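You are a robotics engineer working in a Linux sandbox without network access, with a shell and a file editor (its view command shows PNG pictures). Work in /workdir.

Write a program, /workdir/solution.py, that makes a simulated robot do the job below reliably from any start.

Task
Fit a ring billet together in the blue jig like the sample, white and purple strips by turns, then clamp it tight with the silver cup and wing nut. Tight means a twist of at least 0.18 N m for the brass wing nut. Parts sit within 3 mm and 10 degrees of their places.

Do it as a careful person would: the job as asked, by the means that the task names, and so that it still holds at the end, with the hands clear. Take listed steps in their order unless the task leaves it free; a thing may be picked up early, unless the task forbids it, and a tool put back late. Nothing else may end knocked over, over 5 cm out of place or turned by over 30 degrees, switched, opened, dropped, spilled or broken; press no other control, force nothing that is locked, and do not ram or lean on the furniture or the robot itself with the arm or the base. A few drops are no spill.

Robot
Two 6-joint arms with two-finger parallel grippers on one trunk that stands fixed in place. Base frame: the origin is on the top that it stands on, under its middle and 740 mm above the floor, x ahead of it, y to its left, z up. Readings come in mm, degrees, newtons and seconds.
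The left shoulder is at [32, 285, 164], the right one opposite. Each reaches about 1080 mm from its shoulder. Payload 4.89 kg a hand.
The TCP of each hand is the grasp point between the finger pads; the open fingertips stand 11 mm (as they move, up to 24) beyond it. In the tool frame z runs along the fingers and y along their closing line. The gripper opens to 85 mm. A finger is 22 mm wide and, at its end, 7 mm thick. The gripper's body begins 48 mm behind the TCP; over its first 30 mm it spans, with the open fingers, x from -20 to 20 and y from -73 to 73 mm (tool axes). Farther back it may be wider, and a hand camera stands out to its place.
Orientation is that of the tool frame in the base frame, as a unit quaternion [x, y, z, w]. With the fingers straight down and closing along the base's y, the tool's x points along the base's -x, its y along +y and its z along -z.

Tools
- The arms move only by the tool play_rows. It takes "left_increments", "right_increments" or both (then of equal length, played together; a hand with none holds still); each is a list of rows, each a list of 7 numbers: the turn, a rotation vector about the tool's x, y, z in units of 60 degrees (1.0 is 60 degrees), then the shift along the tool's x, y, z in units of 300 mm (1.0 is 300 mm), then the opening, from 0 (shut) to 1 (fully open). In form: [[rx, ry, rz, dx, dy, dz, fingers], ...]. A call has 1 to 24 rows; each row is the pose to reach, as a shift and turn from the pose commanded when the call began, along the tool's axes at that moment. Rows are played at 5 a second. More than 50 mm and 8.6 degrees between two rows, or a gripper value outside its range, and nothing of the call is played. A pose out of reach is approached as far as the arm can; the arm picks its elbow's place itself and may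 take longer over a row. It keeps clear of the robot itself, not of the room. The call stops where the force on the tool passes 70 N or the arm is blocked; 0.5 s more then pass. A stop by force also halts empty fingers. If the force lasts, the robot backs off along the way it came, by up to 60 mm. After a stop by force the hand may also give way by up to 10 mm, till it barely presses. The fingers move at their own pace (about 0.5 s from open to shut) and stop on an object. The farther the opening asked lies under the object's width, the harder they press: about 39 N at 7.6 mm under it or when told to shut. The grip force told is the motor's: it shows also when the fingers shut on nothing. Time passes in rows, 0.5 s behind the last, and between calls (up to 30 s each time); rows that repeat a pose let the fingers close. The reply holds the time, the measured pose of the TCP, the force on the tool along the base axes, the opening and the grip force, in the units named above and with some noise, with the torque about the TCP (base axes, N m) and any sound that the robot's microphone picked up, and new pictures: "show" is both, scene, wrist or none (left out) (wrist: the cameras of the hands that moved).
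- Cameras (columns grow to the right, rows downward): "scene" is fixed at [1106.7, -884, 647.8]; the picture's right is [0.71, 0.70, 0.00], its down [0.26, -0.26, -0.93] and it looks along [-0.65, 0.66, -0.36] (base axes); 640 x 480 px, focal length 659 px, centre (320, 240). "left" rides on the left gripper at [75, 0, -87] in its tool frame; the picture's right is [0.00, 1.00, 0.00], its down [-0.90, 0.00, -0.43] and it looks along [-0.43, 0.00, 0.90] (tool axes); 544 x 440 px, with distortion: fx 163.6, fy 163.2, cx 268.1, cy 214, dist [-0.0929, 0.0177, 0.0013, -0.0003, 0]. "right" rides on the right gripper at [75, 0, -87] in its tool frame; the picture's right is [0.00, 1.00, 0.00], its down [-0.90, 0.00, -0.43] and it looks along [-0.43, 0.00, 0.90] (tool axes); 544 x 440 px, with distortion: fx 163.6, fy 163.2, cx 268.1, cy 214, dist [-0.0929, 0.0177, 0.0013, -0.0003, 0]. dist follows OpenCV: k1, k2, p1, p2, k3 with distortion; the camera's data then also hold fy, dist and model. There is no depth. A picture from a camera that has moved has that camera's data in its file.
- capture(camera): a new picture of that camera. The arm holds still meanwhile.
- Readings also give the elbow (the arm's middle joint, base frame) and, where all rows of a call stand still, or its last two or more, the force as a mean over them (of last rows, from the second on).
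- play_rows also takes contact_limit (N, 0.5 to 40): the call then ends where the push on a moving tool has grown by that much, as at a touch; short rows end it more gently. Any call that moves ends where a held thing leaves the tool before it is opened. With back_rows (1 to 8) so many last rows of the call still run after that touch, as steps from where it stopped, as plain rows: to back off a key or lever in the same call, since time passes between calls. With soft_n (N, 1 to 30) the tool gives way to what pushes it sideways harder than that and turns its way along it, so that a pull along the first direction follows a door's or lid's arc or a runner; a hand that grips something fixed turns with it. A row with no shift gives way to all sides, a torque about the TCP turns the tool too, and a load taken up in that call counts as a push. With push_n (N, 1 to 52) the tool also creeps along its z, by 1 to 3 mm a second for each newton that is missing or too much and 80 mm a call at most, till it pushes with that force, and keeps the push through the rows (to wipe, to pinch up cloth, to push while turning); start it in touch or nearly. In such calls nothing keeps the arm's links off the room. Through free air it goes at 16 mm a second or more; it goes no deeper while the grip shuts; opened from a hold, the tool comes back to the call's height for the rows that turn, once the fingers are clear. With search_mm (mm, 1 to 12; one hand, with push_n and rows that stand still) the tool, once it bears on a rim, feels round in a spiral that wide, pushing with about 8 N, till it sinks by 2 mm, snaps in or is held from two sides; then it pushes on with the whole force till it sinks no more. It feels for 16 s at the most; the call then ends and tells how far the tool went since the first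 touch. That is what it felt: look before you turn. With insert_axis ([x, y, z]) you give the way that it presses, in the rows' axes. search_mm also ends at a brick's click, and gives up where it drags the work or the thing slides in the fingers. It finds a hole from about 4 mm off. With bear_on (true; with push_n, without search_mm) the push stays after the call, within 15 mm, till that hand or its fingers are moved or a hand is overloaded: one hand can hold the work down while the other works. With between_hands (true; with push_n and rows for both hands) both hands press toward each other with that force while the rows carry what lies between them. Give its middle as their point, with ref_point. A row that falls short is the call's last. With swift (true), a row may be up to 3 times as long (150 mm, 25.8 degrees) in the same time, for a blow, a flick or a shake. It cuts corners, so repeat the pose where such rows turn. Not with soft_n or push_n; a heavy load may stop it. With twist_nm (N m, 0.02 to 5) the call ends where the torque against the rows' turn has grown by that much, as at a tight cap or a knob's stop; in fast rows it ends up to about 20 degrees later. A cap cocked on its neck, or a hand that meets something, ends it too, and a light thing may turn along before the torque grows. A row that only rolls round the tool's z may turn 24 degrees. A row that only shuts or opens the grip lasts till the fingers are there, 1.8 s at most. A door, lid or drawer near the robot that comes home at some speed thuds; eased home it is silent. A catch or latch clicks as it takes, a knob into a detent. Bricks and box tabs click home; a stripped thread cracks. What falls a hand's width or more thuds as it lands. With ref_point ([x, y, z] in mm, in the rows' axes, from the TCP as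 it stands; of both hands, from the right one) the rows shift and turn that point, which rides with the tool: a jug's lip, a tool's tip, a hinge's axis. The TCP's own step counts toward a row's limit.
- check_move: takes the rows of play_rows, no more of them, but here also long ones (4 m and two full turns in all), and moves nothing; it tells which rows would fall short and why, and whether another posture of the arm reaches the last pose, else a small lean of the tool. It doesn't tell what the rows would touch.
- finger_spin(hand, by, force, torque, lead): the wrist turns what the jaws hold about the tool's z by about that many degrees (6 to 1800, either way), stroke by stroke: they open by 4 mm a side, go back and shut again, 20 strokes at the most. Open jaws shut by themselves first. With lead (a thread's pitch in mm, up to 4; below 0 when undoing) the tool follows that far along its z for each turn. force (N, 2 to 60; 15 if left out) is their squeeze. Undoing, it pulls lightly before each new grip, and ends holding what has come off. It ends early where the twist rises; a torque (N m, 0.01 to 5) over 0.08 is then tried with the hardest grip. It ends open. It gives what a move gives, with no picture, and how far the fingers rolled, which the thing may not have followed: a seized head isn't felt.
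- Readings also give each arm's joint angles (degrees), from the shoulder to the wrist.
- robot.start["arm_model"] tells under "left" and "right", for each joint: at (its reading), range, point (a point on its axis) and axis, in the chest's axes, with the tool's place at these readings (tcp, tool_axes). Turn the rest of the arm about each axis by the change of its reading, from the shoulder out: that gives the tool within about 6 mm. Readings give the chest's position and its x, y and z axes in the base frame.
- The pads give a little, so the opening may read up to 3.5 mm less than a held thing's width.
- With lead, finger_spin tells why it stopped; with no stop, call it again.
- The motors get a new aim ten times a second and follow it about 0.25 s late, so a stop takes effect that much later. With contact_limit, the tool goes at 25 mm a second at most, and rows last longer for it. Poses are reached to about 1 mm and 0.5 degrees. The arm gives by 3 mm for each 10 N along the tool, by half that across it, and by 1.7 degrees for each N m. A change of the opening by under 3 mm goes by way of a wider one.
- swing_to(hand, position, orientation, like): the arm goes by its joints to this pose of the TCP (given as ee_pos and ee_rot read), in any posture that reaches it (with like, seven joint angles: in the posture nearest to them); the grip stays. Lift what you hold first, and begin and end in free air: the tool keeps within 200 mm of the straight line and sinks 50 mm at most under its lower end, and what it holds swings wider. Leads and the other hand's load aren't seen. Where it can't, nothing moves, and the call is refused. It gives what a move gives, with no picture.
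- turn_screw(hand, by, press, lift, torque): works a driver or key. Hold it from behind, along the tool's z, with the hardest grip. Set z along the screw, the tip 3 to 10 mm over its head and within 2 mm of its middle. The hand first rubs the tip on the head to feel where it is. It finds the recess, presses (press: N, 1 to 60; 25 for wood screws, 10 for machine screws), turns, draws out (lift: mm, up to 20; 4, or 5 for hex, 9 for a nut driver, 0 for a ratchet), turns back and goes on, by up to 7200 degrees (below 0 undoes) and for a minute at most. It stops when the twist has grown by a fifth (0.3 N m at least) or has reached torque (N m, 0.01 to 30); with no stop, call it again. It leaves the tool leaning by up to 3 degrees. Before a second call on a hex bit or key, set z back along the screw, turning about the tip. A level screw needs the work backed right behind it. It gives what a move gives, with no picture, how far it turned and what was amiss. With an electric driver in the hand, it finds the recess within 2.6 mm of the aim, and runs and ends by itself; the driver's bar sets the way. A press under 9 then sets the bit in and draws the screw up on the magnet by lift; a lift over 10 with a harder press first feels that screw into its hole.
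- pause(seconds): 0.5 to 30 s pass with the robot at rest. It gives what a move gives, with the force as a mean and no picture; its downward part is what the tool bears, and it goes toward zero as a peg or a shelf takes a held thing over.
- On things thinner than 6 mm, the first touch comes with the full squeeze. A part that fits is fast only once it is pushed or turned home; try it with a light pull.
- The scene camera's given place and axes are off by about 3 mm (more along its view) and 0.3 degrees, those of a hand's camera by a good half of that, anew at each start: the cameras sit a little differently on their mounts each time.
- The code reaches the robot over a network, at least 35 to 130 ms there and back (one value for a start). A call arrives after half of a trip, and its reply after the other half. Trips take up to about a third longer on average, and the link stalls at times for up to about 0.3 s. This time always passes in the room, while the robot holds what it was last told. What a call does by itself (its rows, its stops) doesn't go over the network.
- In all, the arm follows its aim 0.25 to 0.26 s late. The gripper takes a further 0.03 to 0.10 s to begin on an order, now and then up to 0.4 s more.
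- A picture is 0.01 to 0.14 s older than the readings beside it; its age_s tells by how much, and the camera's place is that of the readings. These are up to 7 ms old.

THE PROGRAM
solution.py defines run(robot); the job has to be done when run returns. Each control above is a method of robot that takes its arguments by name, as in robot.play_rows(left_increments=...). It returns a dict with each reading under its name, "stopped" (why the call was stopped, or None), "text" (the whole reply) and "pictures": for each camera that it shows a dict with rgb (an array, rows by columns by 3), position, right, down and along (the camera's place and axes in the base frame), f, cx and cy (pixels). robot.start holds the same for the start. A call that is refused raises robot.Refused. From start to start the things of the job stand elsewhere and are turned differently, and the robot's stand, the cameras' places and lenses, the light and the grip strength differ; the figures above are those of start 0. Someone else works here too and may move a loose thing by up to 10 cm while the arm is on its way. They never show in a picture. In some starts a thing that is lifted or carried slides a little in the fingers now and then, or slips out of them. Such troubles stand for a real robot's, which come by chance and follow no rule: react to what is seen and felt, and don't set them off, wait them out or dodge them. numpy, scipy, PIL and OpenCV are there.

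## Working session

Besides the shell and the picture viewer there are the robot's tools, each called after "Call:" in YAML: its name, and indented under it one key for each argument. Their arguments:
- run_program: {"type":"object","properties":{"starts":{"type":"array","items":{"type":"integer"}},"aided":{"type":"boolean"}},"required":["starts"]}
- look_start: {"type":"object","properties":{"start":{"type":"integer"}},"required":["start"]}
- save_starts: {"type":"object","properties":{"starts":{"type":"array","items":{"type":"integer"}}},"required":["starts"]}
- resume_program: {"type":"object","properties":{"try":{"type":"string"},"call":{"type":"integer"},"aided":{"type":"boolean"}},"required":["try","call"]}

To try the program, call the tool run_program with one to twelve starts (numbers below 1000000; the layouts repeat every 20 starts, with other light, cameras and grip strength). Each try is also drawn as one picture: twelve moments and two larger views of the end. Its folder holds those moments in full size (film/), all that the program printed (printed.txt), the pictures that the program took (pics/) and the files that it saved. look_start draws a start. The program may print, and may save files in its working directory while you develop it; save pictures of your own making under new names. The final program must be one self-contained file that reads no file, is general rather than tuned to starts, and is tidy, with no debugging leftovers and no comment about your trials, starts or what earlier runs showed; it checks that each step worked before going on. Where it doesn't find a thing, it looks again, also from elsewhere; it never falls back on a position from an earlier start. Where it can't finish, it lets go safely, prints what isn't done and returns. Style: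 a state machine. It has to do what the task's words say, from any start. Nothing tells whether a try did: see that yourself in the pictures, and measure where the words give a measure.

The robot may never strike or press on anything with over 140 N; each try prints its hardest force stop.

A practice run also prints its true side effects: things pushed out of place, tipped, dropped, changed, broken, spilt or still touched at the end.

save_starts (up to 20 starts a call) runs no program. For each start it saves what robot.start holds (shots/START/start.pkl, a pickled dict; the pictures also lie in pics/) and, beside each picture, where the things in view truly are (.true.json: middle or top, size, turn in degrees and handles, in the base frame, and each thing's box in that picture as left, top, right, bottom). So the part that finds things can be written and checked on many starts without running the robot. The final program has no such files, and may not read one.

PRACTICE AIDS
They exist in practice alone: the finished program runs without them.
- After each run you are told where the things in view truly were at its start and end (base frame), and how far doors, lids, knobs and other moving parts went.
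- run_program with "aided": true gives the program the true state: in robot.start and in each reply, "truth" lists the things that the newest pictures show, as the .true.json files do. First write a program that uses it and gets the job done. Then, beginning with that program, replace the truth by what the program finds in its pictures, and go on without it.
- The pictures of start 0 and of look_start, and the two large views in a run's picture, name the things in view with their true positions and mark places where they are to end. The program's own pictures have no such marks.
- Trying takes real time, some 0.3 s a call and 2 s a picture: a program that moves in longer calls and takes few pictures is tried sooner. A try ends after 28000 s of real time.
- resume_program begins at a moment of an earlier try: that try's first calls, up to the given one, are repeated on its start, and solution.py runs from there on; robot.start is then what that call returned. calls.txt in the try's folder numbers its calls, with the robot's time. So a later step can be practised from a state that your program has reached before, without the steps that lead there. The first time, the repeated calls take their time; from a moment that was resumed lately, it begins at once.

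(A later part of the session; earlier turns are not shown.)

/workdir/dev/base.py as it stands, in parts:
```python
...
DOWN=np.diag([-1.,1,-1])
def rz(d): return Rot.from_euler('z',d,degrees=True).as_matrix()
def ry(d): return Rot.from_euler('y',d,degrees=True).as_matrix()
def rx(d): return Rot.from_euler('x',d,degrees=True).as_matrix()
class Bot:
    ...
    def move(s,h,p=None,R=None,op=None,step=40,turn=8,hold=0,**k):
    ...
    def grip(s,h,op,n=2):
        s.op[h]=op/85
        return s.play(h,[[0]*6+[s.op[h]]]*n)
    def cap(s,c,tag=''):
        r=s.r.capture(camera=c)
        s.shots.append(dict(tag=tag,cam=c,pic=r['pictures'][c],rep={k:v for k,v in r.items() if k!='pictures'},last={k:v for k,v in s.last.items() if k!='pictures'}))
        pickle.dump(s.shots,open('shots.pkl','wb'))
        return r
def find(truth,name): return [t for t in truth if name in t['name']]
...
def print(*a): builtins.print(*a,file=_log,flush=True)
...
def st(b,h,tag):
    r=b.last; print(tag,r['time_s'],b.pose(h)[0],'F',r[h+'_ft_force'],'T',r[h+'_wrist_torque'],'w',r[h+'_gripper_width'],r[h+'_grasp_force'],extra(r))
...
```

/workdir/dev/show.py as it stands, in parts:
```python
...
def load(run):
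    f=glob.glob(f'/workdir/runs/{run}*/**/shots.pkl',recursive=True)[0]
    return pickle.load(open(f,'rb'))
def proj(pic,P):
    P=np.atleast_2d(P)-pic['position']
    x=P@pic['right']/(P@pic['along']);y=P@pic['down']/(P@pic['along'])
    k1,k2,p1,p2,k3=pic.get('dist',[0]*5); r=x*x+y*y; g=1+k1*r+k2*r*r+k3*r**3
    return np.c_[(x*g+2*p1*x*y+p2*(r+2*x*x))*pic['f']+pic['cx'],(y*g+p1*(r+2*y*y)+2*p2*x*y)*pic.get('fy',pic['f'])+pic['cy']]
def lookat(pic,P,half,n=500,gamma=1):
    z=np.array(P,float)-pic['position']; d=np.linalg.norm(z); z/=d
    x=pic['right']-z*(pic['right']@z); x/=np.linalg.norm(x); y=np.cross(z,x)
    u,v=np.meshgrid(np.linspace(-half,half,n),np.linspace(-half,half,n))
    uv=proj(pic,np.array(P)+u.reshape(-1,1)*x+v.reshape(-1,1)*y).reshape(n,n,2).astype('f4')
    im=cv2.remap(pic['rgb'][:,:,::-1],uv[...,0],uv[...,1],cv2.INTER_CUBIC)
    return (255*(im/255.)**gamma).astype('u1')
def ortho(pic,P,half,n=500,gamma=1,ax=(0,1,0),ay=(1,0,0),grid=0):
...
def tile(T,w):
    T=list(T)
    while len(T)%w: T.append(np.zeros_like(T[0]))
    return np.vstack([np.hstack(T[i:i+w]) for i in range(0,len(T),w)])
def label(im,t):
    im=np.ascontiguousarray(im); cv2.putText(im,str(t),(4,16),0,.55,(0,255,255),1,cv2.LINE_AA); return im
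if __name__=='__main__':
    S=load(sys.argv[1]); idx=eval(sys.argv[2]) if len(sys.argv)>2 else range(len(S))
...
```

View /workdir/v/a.png

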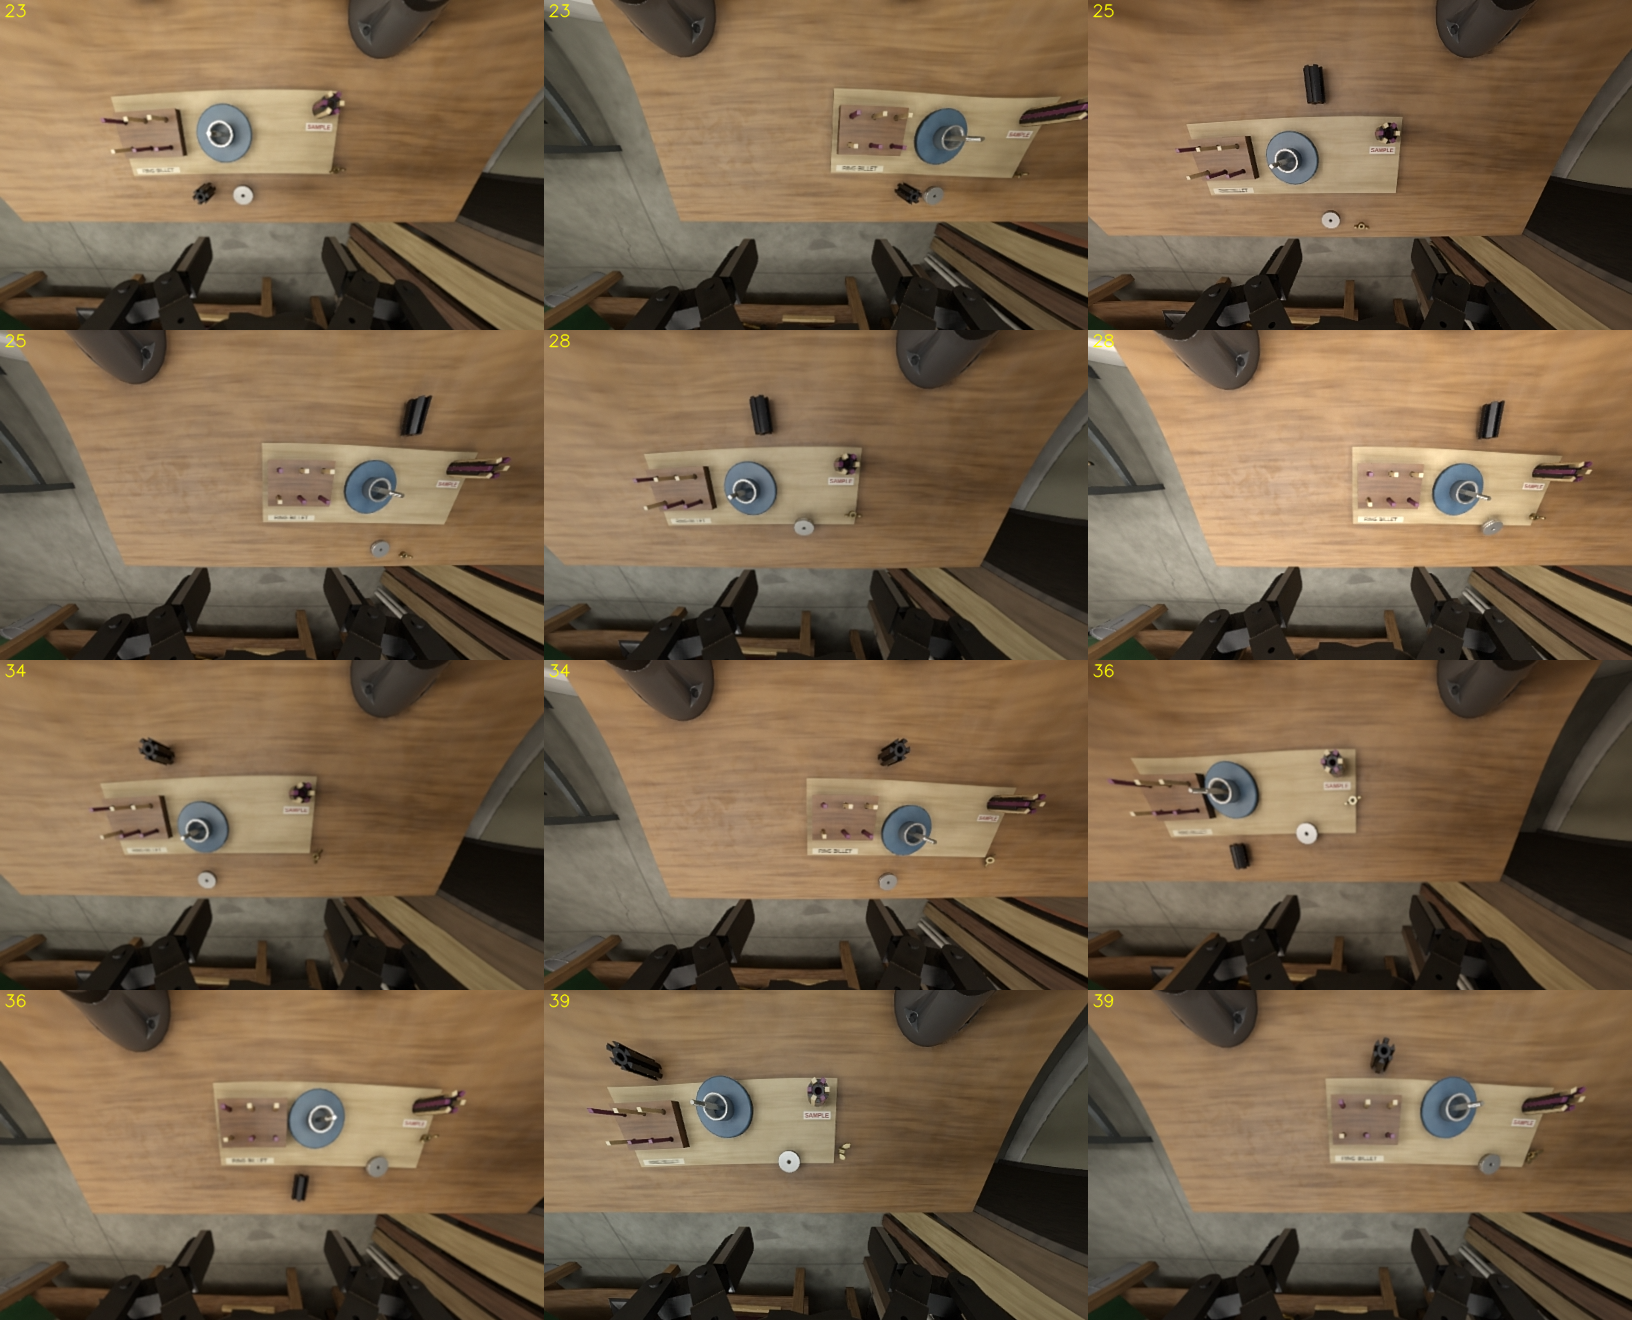

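```bash
cd /workdir; cat > dev/t1.py <<'E'
from show import *
T=[]
for s in (23,25,28,34,36,39):
    S=load(f'009_start{s}')
    E=sorted([(x['last'][h+'_elbow'],x['last'][h+'_ee_pos'],x['last']['stopped']) for x in S for h in ('left','right')],key=lambda e:e[0][0])
    print(s,E[:3])
    for x in S:
        if x['tag']=='nut':
            t=[t for t in x['rep']['truth'] if 'nut' in t['name']][0]
            T.append(label(lookat(x['pic'],t['centre'],35,240),s))
    T.append(label(lookat(S[-1]['pic'],t['centre'],35,240),s))
    for x in S:
        if x['tag']=='cup':
            t=[t for t in x['rep']['truth'] if 'cup' in t['name']][0]; L=x
    T.append(lookat(L['pic'],t['centre'],45,240))
cv2.imwrite('/workdir/v/a.png',tile(T,6))
E
cd dev; python3 t1.py
```

```text
23 [([-103.4, 339.4, 549.5], [399.3, 429.5, 299.9], None), ([-102.5, 337.5, 549.7], [400.0, 430.8, 300.4], None), ([-102.5, 337.5, 549.7], [400.1, 430.8, 300.4], None)]
25 [([-105.0, 338.2, 547.6], [397.5, 428.3, 299.3], None), ([-104.4, -340.7, 547.6], [398.1, -426.2, 302.5], None), ([-104.1, -340.7, 548.5], [398.0, -426.6, 302.5], None)]
28 [([-102.9, -336.0, 550.1], [397.3, -429.2, 298.8], None), ([-102.9, -336.0, 550.1], [397.4, -429.2, 298.7], None), ([-102.9, -336.0, 550.1], [397.4, -429.4, 298.6], None)]
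34 [([-101.7, 337.8, 546.8], [398.3, 429.4, 299.0], None), ([-101.7, 337.8, 546.8], [398.2, 429.4, 299.0], None), ([-101.5, 339.0, 547.5], [398.3, 429.1, 298.9], None)]
36 [([-115.3, 436.7, 550.2], [308.0, 252.5, 118.1], None), ([-101.5, 336.2, 547.4], [400.2, 431.9, 301.0], None), ([-101.5, 336.2, 547.4], [400.2, 431.8, 301.0], None)]
39 [([-150.2, -529.8, 519.0], [207.7, -180.5, 178.6], None), ([-149.3, -528.4, 521.8], [207.6, -180.8, 178.6], None), ([-148.6, -527.3, 516.8], [207.6, -180.7, 178.6], None)]
```

View /workdir/v/a.png

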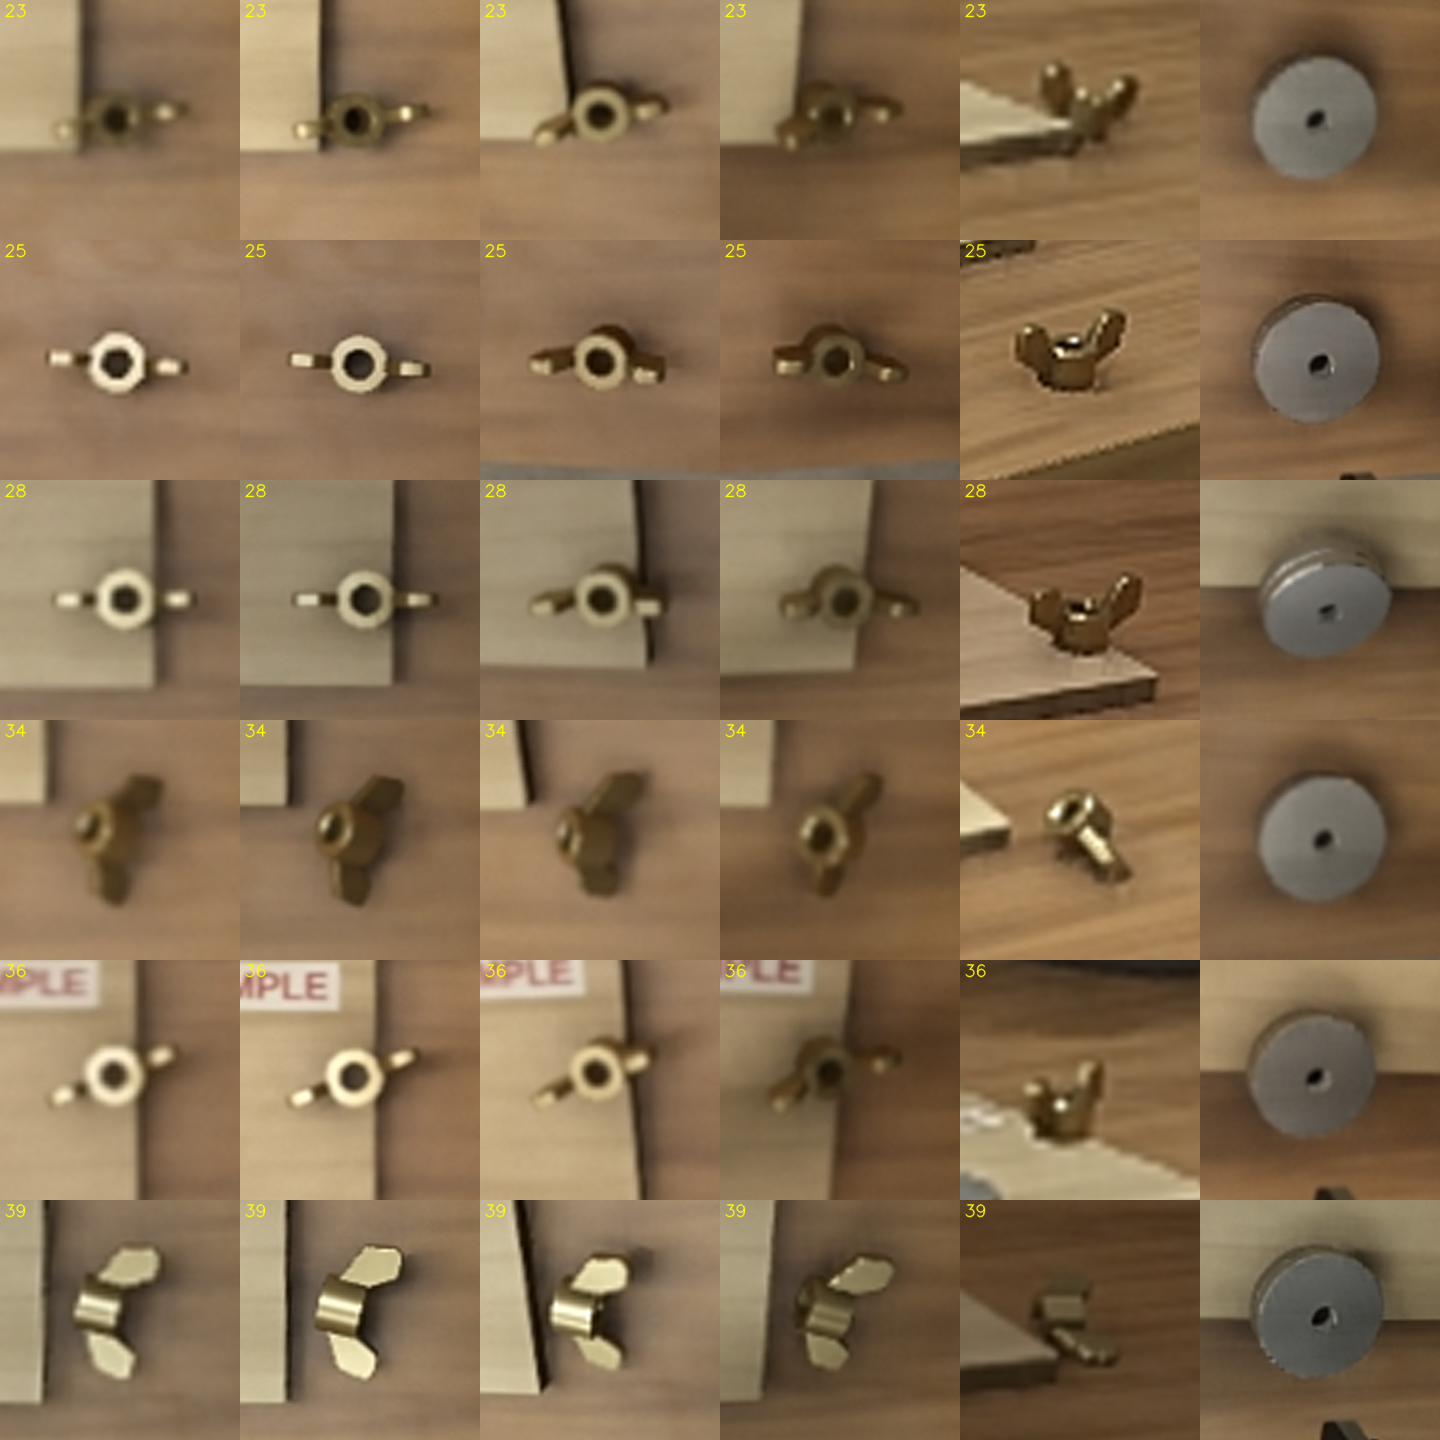

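```bash
cd /workdir; cat > dev/t1.py <<'E'
from show import *
for s in (25,28,39):
    S=load(f'009_start{s}')
    for x in S:
        if x['tag']=='core':
            h=x['cam'];print(s,x['last'][h+'_elbow'],x['last'][h+'_ee_pos'],x['last'][h+'_joint angles'],x['last']['stopped'])
T=[]
for s in (5,0,2,15):
    d=pickle.load(open(f'/workdir/shots/{s}/start.pkl','rb'));p=d['pictures']['scene'];im=cv2.resize(p['rgb'][:,:,::-1],None,fx=1.25,fy=1.25)
    for x in range(-400,700,100):
        for y in range(-700,800,100):
            cv2.circle(im,tuple((proj(p,[x,y,0])[0]*1.25).astype(int)),2,(0,0,255) if x==0 or y==0 else (0,255,0),-1)
    T.append(label(im,s))
cv2.imwrite('/workdir/v/a.png',tile(T,2))
E
cd dev; python3 t1.py
```

```text
25 [-51.0, 482.2, 567.1] [267.3, 122.0, 181.1] [33.3, -17.3, 0.0, 129.3, 112.0, 89.8, 33.4] None
25 [-33.3, 471.7, 573.0] [268.7, 122.8, 144.4] [33.5, -14.4, 0.0, 133.2, 118.8, 90.3, 33.5] None
25 [-89.3, 498.8, 554.5] [240.3, 161.1, 146.7] [29.6, -23.6, 0.0, 138.3, 114.4, 89.6, 29.8] stopped in row 3 (left hand): the arm was blocked (upper arm on something outside); the commanded pose is now the measured one
25 [-2.1, 477.5, 579.6] [207.7, 62.3, 157.6] [47.3, -11.4, 0.0, 128.9, 117.3, 90.0, 47.2] None
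28 [-21.9, 473.1, 578.0] [267.8, 97.6, 181.3] [36.7, -13.7, 0.0, 126.7, 112.8, 89.9, 36.7] None
28 [-11.3, 463.6, 583.0] [266.6, 99.0, 144.3] [36.8, -11.3, 0.0, 131.1, 120.0, 90.1, 36.9] None
28 [-90.6, 511.4, 549.3] [217.1, 151.9, 148.0] [34.0, -24.5, 0.0, 138.5, 113.7, 89.9, 33.7] stopped in row 3 (left hand): the arm was blocked (upper arm on something outside); the commanded pose is now the measured one
28 [18.1, 460.7, 584.8] [206.7, 37.4, 158.0] [50.0, -7.9, 0.0, 126.1, 118.2, 90.0, 50.2] None
39 [-62.4, -494.9, 563.7] [244.2, -123.1, 180.9] [35.6, -19.6, 0.0, 130.7, 111.0, 90.0, 35.6] None
39 [-41.9, -485.4, 572.4] [246.2, -122.4, 144.0] [35.5, -16.5, 0.0, 134.7, 118.1, 89.9, 35.4] None
39 [-7.3, -490.0, 578.6] [183.7, -64.5, 155.7] [50.1, -13.2, 0.0, 130.6, 117.7, 90.2, 50.1] None
39 [-145.5, -535.0, 519.8] [194.6, -179.6, 154.5] [30.9, -33.3, 0.0, 141.6, 108.3, 89.3, 30.9] stopped in row 4 (right hand): the arm was blocked (upper arm on something outside); the commanded pose is now the measured one
```

View /workdir/v/a.png

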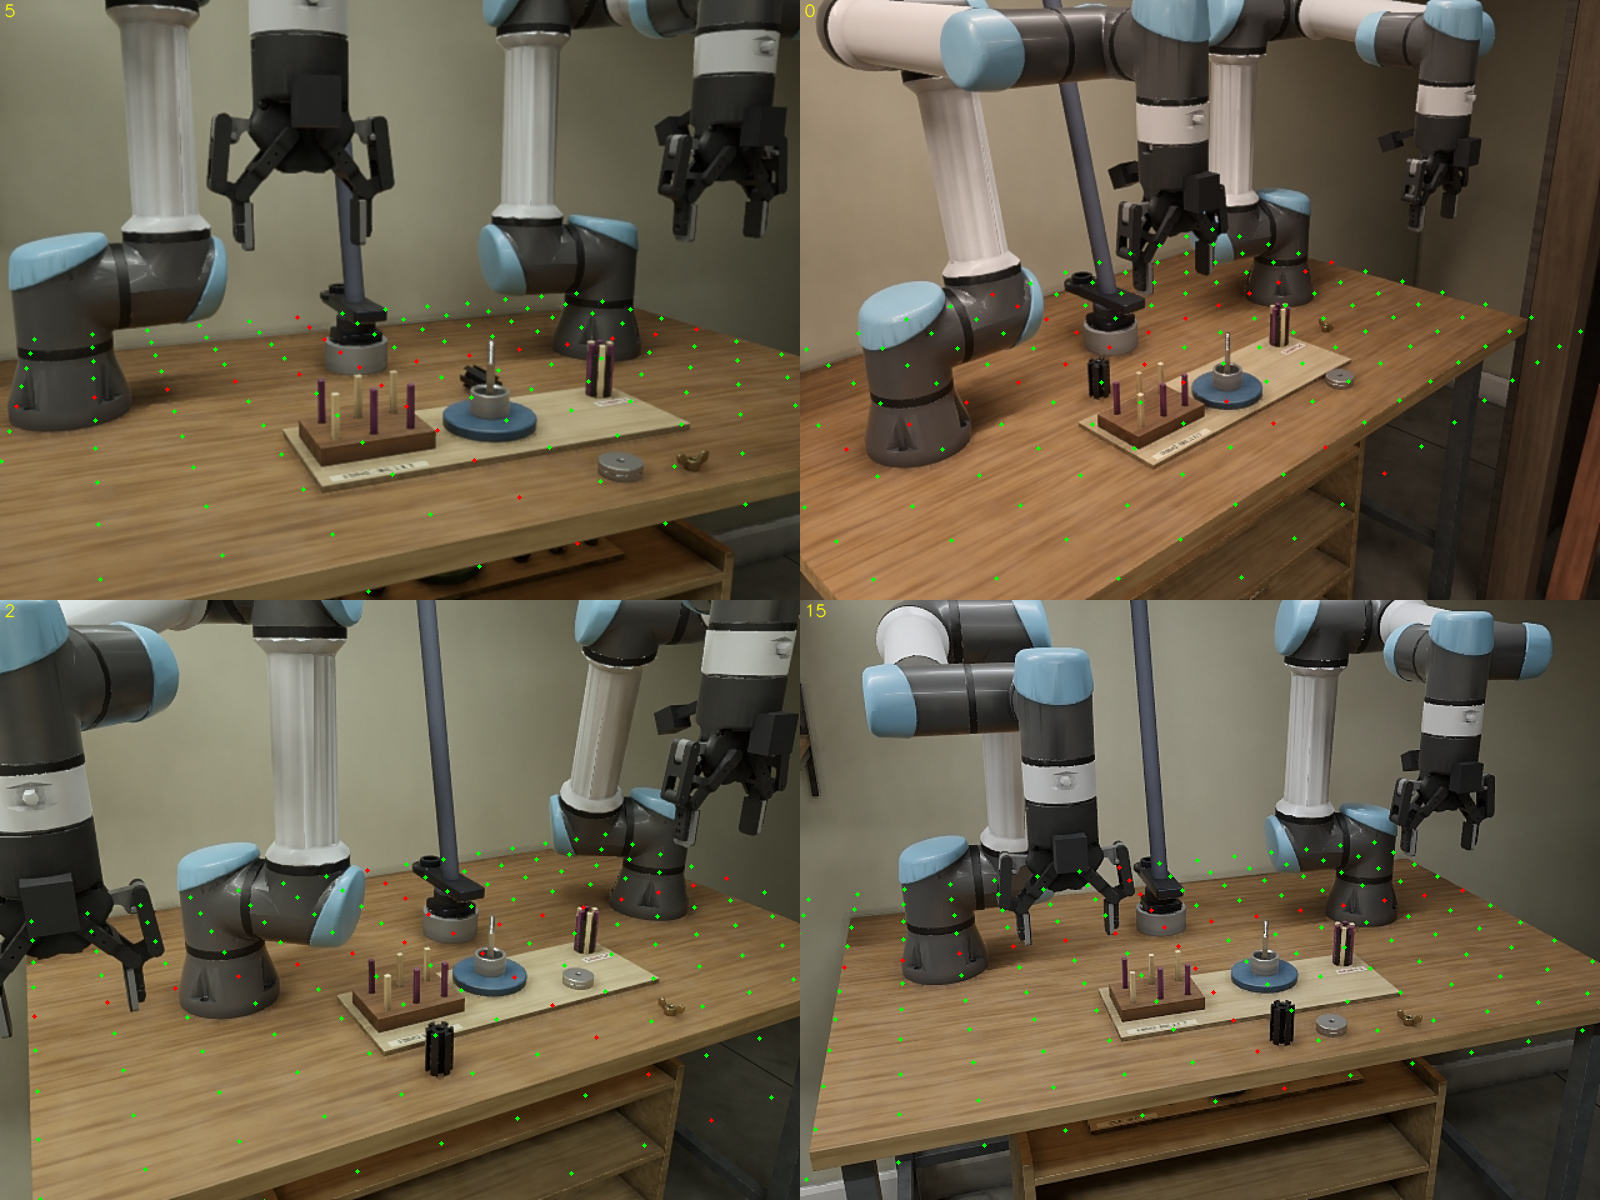

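```bash
cd /workdir
mkdir -p src; cat > src/a_head.py <<'E'
"""Fit a ring billet together in its jig and clamp it with the cup and the wing nut.

Every part is found by fitting a model of its edges to camera pictures.  Lengths are in mm, angles
in degrees, and a pose is a 4 x 4 matrix in the base frame unless its name says otherwise.
"""
from functools import cached_property
from itertools import product

import cv2
import numpy as np
from scipy import ndimage
from scipy.spatial import ConvexHull
from scipy.spatial.transform import Rotation

X, Y, Z = np.eye(3)
HANDS = ("left", "right")


# ---------------------------------------------------------------------------------------------
# Poses
# ---------------------------------------------------------------------------------------------

def pose_of(position=(0, 0, 0), axes=np.eye(3)):
    pose = np.eye(4)
    pose[:3, :3], pose[:3, 3] = axes, position
    return pose


def shift(x=0.0, y=0.0, z=0.0):
    return pose_of((x, y, z))


def turn(axis, angle=1.0):
    return pose_of(axes=cv2.Rodrigues(np.radians(np.asarray(axis, float) * angle))[0])


def inverse(pose):
    return pose_of(-pose[:3, :3].T @ pose[:3, 3], pose[:3, :3].T)


def apply(pose, points):
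    return np.asarray(points, float) @ pose[:3, :3].T + pose[:3, 3]


def nudge(pose, step):
    """The pose shifted by step[:3] and turned by step[3:], both along its own axes."""
    return pose @ pose_of(step[:3]) @ turn(step[3:])


def turn_of(pose):
    return Rotation.from_matrix(pose[:3, :3]).as_rotvec(degrees=True)


def unit(vectors):
    return vectors / (np.linalg.norm(vectors, axis=-1, keepdims=True) + 1e-12)


def angle_between(a, b):
    return float(np.degrees(np.arccos(np.clip(unit(a) @ unit(b), -1, 1))))


def tilt_of(pose):
    return angle_between(pose[:3, 2], Z)


def heading(vector):
    return float(np.degrees(np.arctan2(vector[1], vector[0])))


def wrap(angle, period=360.0):
    return (angle + period / 2) % period - period / 2


def distance(a, b):
    return float(np.linalg.norm(a[:3, 3] - b[:3, 3]))


E
cat > src/b_shape.py <<'E'
# ---------------------------------------------------------------------------------------------
# Shapes
# ---------------------------------------------------------------------------------------------

def box(xs, ys, zs):
    return np.array(list(product(xs, ys, zs)), float)


def circle(radius, z, sides=32):
    angles = np.arange(sides) * 2 * np.pi / sides
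    return np.c_[radius * np.cos(angles), radius * np.sin(angles), np.full(sides, z)]


def lathe(*profile, sides=32):
    return np.vstack([circle(radius, z, sides) for radius, z in profile])


class Shape:
    """A union of convex solids, with rings (radius, z, facing) marked on its end faces."""

    def __init__(self, solids, rings=(), spacing=1.5):
        self.solids, self.rings, self.spacing = solids, rings, spacing
        self.hulls = [ConvexHull(corners) for corners in solids]
        planes = [np.unique(hull.equations.round(6), axis=0) for hull in self.hulls]
        self.planes = np.vstack(planes)
        self.firsts = np.cumsum([0] + [len(p) for p in planes[:-1]])
        self.corners = np.vstack(solids)
        self.middle = (self.corners.min(0) + self.corners.max(0)) / 2
        self.radius = np.linalg.norm(self.corners - self.middle, axis=1).max()

    @cached_property
    def edges(self):
        """Points along all edges, with their direction and the normals of the two faces there."""
        lines = []
        for hull in self.hulls:
            for face, k in product(range(len(hull.simplices)), range(3)):
                other = hull.neighbors[face, k]
                one, two = hull.equations[[face, other], :3]
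                if other > face and one @ two < 0.9999:
                    lines.append((*hull.points[np.delete(hull.simplices[face], k)], one, two))
        for radius, z, facing in self.rings:
            rim = circle(radius, z, max(16, int(2 * np.pi * radius / self.spacing)))
            lines += [(a, b, facing * Z, 0 * Z) for a, b in zip(rim, np.roll(rim, 1, 0))]
        samples = []
        for a, b, one, two in lines:
            count = max(1, round(np.linalg.norm(b - a) / self.spacing))
            samples += [(a + (b - a) * (i + 0.5) / count, unit(b - a), one, two) for i in range(count)]
        points, along, one, two = np.array(samples).transpose(1, 0, 2)
        exposed = self.gap(points + 0.2 * unit(one + two)) > 0.03
        return points[exposed], along[exposed], one[exposed], two[exposed]

    def gap(self, points):
        """A lower bound of the points' distance from the shape; negative inside."""
        heights = points @ self.planes[:, :3].T + self.planes[:, 3]
        return np.maximum.reduceat(heights, self.firsts, axis=1).min(1)

    def hides(self, points, eye, grow=-0.1):
        """Whether the shape lies between each point and the eye."""
        heights = points @ self.planes[:, :3].T + self.planes[:, 3] - grow
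        slopes = (eye - points) @ self.planes[:, :3].T + 1e-9
        cuts = -heights / slopes
        enter = np.maximum.reduceat(np.where(slopes < 0, cuts, 0), self.firsts, axis=1)
        leave = np.minimum.reduceat(np.where(slopes > 0, cuts, 1), self.firsts, axis=1)
        return (np.maximum(enter, 0) < np.minimum(leave, 1)).any(1)

    def outline(self, eye):
        """Points and directions of the edges seen from the eye: silhouettes and sharp creases."""
        points, along, one, two = self.edges
        sight = eye - points
        front_one, front_two = (one * sight).sum(1) > 0, (two * sight).sum(1) > 0
        drawn = (front_one != front_two) | (front_one & ((one * two).sum(1) < 0.5))
        points, along = points[drawn], along[drawn]
        seen = ~self.hides(points, eye)
        return points[seen], along[seen]


E
cat > dev/lib0.py <<'E'
exec(open('/workdir/src/a_head.py').read()); exec(open('/workdir/src/b_shape.py').read())
np.set_printoptions(precision=2,suppress=True,linewidth=200)
class View:
    def __init__(s,pic):
        s.pic=pic
        A=np.c_[pic['right'],pic['down'],pic['along']]; u,_,v=np.linalg.svd(A)
        s.told=pose_of(pic['position'],u@v); s.pose=s.told
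        im=cv2.GaussianBlur(pic['rgb'].astype('f4'),(0,0),.6)
        s.im=im
    def pixels(s,P):
        p=s.pic; x,y=P[:,0]/P[:,2],P[:,1]/P[:,2]
        k1,k2,p1,p2,k3=p.get('dist',[0]*5); r=x*x+y*y; g=1+k1*r+k2*r*r
        return np.c_[(x*g+2*p1*x*y+p2*(r+2*x*x))*p['f']+p['cx'],(y*g+p1*(r+2*y*y)+2*p2*x*y)*p.get('fy',p['f'])+p['cy']]
    def project(s,P): return s.pixels(apply(inverse(s.pose),P))
    def aspic(s): return dict(s.pic,position=s.pose[:3,3],right=s.pose[:3,0],down=s.pose[:3,1],along=s.pose[:3,2])
def match(v,P,D,reach):
    uv=v.project(P); t=unit(v.project(P+D*.1)-uv); n=t[:,::-1]*[1,-1]
    o=np.arange(-reach-1,reach+1.01,.5)
    g=(uv[:,None]+o[None,:,None]*n[:,None]).astype('f4')
    pr=cv2.remap(v.im,g[...,0],g[...,1],cv2.INTER_CUBIC)
    m=np.linalg.norm(pr[:,2:]-pr[:,:-2],axis=2); o=o[2:-2]
    a,b,c=m[:,:-2],m[:,1:-1],m[:,2:]
    k=np.argmax(((b>=a)&(b>=c))*b/(b+25)*np.exp(-.5*(o/reach)**2),1); i=np.arange(len(k))
    a,b,c=a[i,k],b[i,k],c[i,k]
    off=o[k]+.5*np.clip(.5*(a-c)/(a-2*b+c-1e-6),-.5,.5)
    return uv+n*off[:,None],n,b/(b+25),off
E
cat > dev/t2.py <<'E'
from show import *
from lib0 import *
from scipy.optimize import least_squares
def jigshape(R=58,H=12,ch=1.,Rc=24,Hc=43):
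    return Shape([lathe((R-ch,0),(R,ch),(R,H-ch),(R-ch,H),sides=64),lathe((Rc,H),(Rc,Hc),sides=48),lathe((5,H),(5,76)),lathe((4,76),(4,110))],spacing=3)
def cal(V,J,sh,verbose=0,fix=False):
    x=np.zeros(9)
    for reach in (6,4,3,2,1.5,1.5):
        M=[]
        for v in V:
            v.pose=nudge(v.told,x[:6]); P,D=sh.outline(v.pose[:3,3]-J-x[6:9]); uv,n,w,off=match(v,P+J+x[6:9],D,reach)
            w=w*(uv[:,1]<235); M.append((P,uv,n,w))
        def f(x):
            r=[]
            for v,(P,uv,n,w) in zip(V,M):
                v.pose=nudge(v.told,x[:6]); r.append(((v.project(P+J+x[6:9])-uv)*n).sum(1)*w)
            return np.concatenate(r+[np.repeat(x[8:9],100)*30*fix])
        s=least_squares(f,x,loss='cauchy',f_scale=reach/8); x=s.x
    f(x)
    return x,s.cost/len(s.fun)*1000,M
if __name__=='__main__':
  T=[]
  for run,J in (('004_start1',[282,60,9]),('004_start4',[332,60,9]),('009_start23',[282,110,9]),('009_start25',[332,60,9]),('009_start28',[332,60,9])):
    S=load(run);J=np.array(J,float)
    for h in HANDS:
        V=[View(s['pic']) for s in S if s['cam']==h and s['tag']=='cal']
        for fix in (0,1):
            x,c,M=cal(V,J,jigshape(),fix=fix); print(run,h,x,round(c,2))
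        if run[:3]=='004':
          pickle.dump(x,open(f'cal_{run}_{h}.pkl','wb'))
          for k in (7,):
            v=V[k];P=M[k][0];uv=v.project(P+J+x[6:]);c0=(uv.mean(0)-50).astype(int)
            im=cv2.resize(v.pic['rgb'][c0[1]:c0[1]+110,c0[0]:c0[0]+100,::-1],None,fx=7,fy=7,interpolation=cv2.INTER_CUBIC)
            for p in (uv-c0+.5)*7: cv2.circle(im,tuple(p.astype(int)),1,(0,255,0),-1)
            T.append(im)
  cv2.imwrite('/workdir/v/a.png',tile(T[:2],2))
E
cd dev; time python3 t2.py
```

```text
004_start1 left [-1.45  0.03 -0.18 -0.32  0.36 -0.01  0.07 -0.56  2.21] 13.05
004_start1 left [-1.44 -0.8   1.9  -0.27  0.36 -0.04  0.09 -0.57  0.  ] 13.46
004_start1 right [ 0.48 -4.19 -4.51 -0.59  0.16 -0.03  0.84 -0.64  3.63] 14.04
004_start1 right [-0.27 -4.37 -0.84 -0.25  0.35 -0.06  0.79 -0.68  0.  ] 15.39
004_start4 left [-1.06 -0.81 -2.18  0.15  0.22  0.12  0.34 -0.07  1.79] 12.52
004_start4 left [-1.   -1.44 -0.51  0.19  0.2   0.12  0.34 -0.08  0.  ] 13.25
004_start4 right [ 0.03  1.46  3.73  0.1  -0.15  0.09  0.62  0.41  2.7 ] 12.31
004_start4 right [ 0.    0.37  6.09  0.13 -0.14  0.1   0.63  0.44  0.  ] 13.74
009_start23 left [ 0.51  0.37 -3.39 -0.31  0.33 -0.15 -0.3   0.25  2.28] 10.6
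009_start23 left [ 0.6  -0.6  -1.53 -0.32  0.32 -0.2  -0.3   0.27  0.  ] 13.6
009_start23 right [-3.04  0.06  3.01 -0.15  0.52 -0.58 -0.8   0.2   2.71] 10.49
009_start23 right [-3.1  -1.51  5.37 -0.24  0.52 -0.5  -0.78  0.19  0.  ] 15.04
009_start25 left [-0.98 -1.24 -3.08 -0.38  0.37 -0.09  0.24 -0.15  2.04] 11.86
009_start25 left [-0.98 -2.28 -1.43 -0.43  0.38 -0.11  0.23 -0.12  0.  ] 14.43
009_start25 right [ 1.06 -0.42  1.96 -0.51  0.05  0.03  0.76  0.04  2.58] 10.58
009_start25 right [ 1.07 -1.58  4.22 -0.53  0.04  0.05  0.78  0.04  0.  ] 13.79
009_start28 left [-2.41 -1.52  0.43 -0.26  0.42 -0.44 -0.21  0.28  2.31] 10.91
009_start28 left [-2.52 -2.58  2.43 -0.28  0.45 -0.46 -0.19  0.27  0.  ] 13.42
009_start28 right [ 0.38 -0.07 -3.59 -0.46  0.02 -0.24 -0.5   0.3   2.88] 11.86
009_start28 right [ 0.23 -0.8  -0.97 -0.32  0.03 -0.15 -0.45  0.28  0.  ] 16.32
real	0m8.481s
user	0m15.462s
sys	0m0.225s
```

View /workdir/v/a.png

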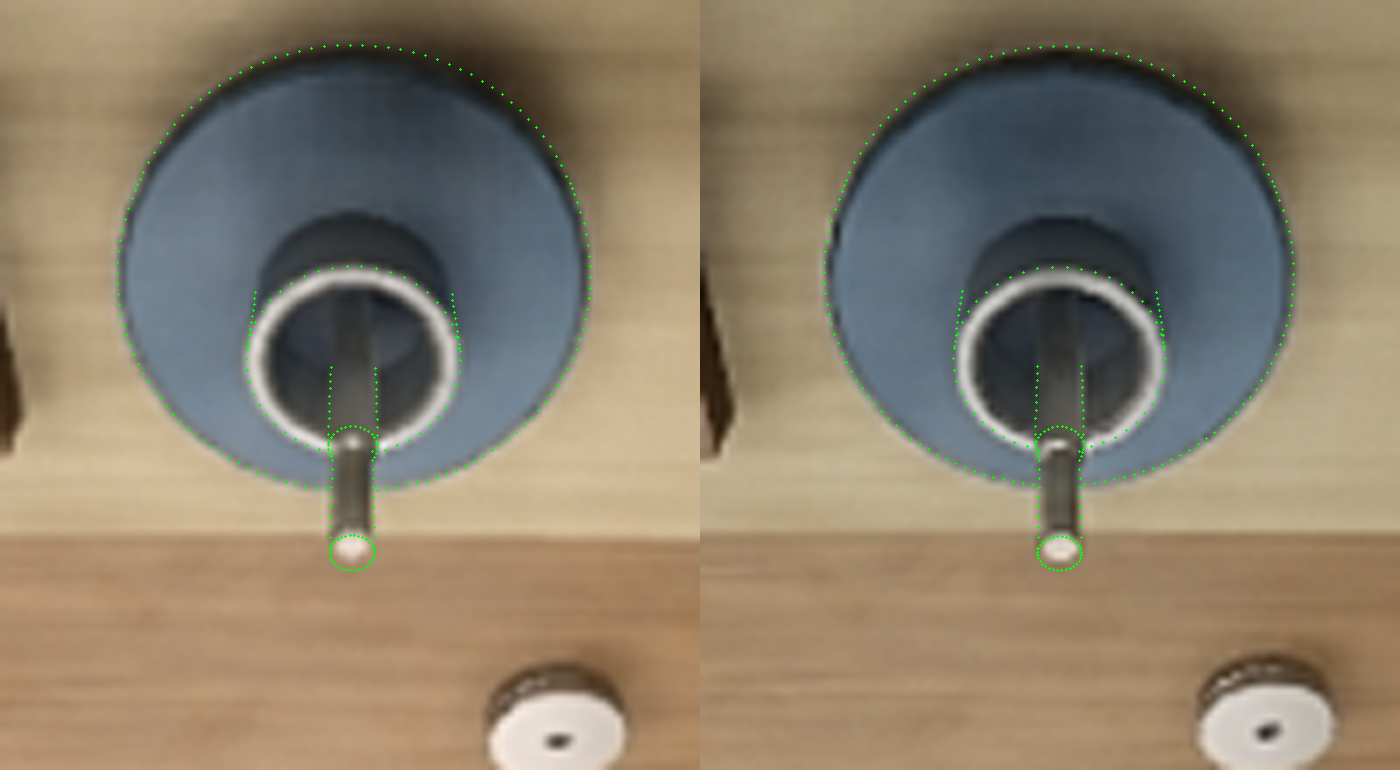

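```bash
cd /workdir; cat > dev/e8.py <<'E'
def run(robot):
    b=Bot(robot)
    def camat(h,c,R,tag):
        r=b.move(h,np.array(c)-R@np.array([75,0,-87.]),R,hold=2); st(b,h,tag)
        return b.cap(h,tag)['truth']
    def fine(h,p,R=None,op=None):
        b.move(h,p,R,op,hold=1); b.move(h,p,R)
    b.move('left',[470,330,300])
    b.move('right',[480,-200,300]); b.grip('right',85)
    RS=rz(90)@ry(-75)@DOWN
    camat('right',[480,-200,370],RS,'x')
    for yaw,w in ((0,85),(90,85),(90,0),(0,0)):
        b.move('left',[480,50,280],rz(yaw)@DOWN,w,hold=2); b.cap('right','hand'); b.cap('left','own')
    for w in (16,30,50,65):
        b.grip('left',w,4); b.cap('left','own'); b.cap('right','hand')
    b.move('left',[470,330,300],DOWN)
    b.move('right',[480,-200,300],DOWN)
    for back,z in ((0,160),(45,140),(70,125)):
        camat('right',[282,60-back,z+70],rz(90)@ry(-30)@DOWN,'x')
        camat('right',[282,60-back,z],rz(90)@ry(-30)@DOWN,'jig')
        camat('right',[282,60-back,z+70],rz(90)@ry(-30)@DOWN,'x')
    b.move('right',[480,-200,300],DOWN)
    T=robot.start['truth']
    for n,z,w in (('nut',27,35),('core',66,60),('cup',25,70)):
        c=find(T,n)[0]; C=np.array(c['centre']); C[2]=c['foot_top_z'][0]
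        fine('left',C+[0,0,150],DOWN); fine('left',C+[0,0,z+40],DOWN); c=find(b.cap('left','x')['truth'],n)[0]; C=np.array(c['centre']); C[2]=c['foot_top_z'][0]
        R=rz({'nut':c['yaw'],'core':c['yaw']%60-30,'cup':0}[n])@DOWN
        fine('left',C+[0,0,z+40],R,w); fine('left',C+[0,0,z],R); b.grip('left',0); b.move('left',C+[0,0,200]); b.cap('left','held')
        for R2 in ((rx(-90)@DOWN,rx(-135)@DOWN) if n!='nut' else (rx(-90)@DOWN,rx(-90)@rz(90)@DOWN,rx(-135)@DOWN)):
            b.move('left',np.array([480,30,260])-R2[:,2]*(z-8),R2,hold=2); st(b,'left',n)
            camat('right',[480,0,460],rz(-90)@DOWN,'x');camat('right',[480,20,320],rz(-90)@DOWN,n); b.move('right',[480,-150,350])
        b.move('left',C+[0,0,200],R); b.move('left',C+[0,0,z+20],R); b.move('left',C+[0,0,z+1],R); b.grip('left',w); b.move('left',C+[0,0,200],R)
E
cat dev/base.py dev/e8.py > solution.py
```

```text
(no output)
```

Call:
run_program:
  starts: [1]
  aided: true

```text
start 1: the program ran to its end; ended at 163 s after 143 calls; force stops 0; side effects: none; picture: runs/010_start1/film.png
truly, at the start (base frame, mm): blue billet jig middle [282.0, 60.0, 64.0], turned 90.0 degrees; slotted black core middle [420.0, 235.0, 30.0], turned -111.0 degrees; white maple strip middle [304.0, -145.0, 46.0], turned 90.0 degrees; purple purpleheart strip middle [304.0, -100.0, 46.0], turned 90.0 degrees; white maple strip middle [250.0, -100.0, 46.0], turned 90.0 degrees; purple purpleheart strip middle [304.0, -55.0, 46.0], turned 90.0 degrees; white maple strip middle [250.0, -55.0, 46.0], turned 90.0 degrees; purple purpleheart strip middle [250.0, -145.0, 46.0], turned 90.0 degrees; silver clamp cup middle [452.0, 133.0, 8.0], turned -89.0 degrees; brass wing nut middle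 [352.0, 274.0, 19.0], turned -41.0 degrees; glued sample billet middle [232.0, 260.0, 46.0], turned 90.0 degrees; ring billet board middle [282.0, 60.0, 16.0], turned 90.0 degrees
truly, at the end (base frame, mm): blue billet jig middle [282.0, 60.0, 64.0], turned 90.0 degrees; slotted black core middle [418.0, 236.0, 30.0], turned -111.0 degrees; white maple strip middle [304.0, -145.0, 46.0], turned 90.0 degrees; purple purpleheart strip middle [304.0, -100.0, 46.0], turned 90.0 degrees; white maple strip middle [250.0, -100.0, 46.0], turned 90.0 degrees; purple purpleheart strip middle [304.0, -55.0, 46.0], turned 90.0 degrees; white maple strip middle [250.0, -55.0, 46.0], turned 90.0 degrees; purple purpleheart strip middle [250.0, -145.0, 46.0], turned 90.0 degrees; silver clamp cup middle [450.0, 133.0, 8.0], turned -89.0 degrees; brass wing nut middle [354.0, 273.0, 19.0], turned -41.0 degrees; ring billet board middle [282.0, 60.0, 16.0], turned 90.0 degrees; glued sample billet middle [232.0, 260.0, 46.0], turned 90.0 degrees
```

```bash
cd /workdir; grep stopped runs/010*/log.txt | cut -c1-300; cat > dev/t1.py <<'E'
from show import *
from lib0 import *
S=load('010')
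def cv_(s):
    v=View(s['pic']); v.pose=nudge(v.told,{'left':np.array([-1.45,0.03,-0.18,-0.32,0.36,-0.01]),'right':np.array([0.48,-4.19,-4.51,-0.59,0.16,-0.03])}[s['cam']]); return v.aspic()
H=[s for s in S if s['tag']=='hand']
T=[ortho(cv_(s),np.array(s['last']['left_ee_pos'])+[0,0,80],120,ax=(1,0,0),ay=(0,0,-1),grid=20,gamma=.5) for s in (H[0],H[1],H[2])]
for s in S:
    if s['tag']=='jig': T.append(lookat(cv_(s),[282,60,50],45,gamma=.7))
for s in S:
    if s['tag'] in('nut','core','cup'): T.append(ortho(cv_(s),[480,30,260],30,gamma=.6,grid=5))
cv2.imwrite('/workdir/v/a.png',tile(T[:3]+T[4:],3))
E
cd dev; python3 t1.py
```

```text
(no output)
```

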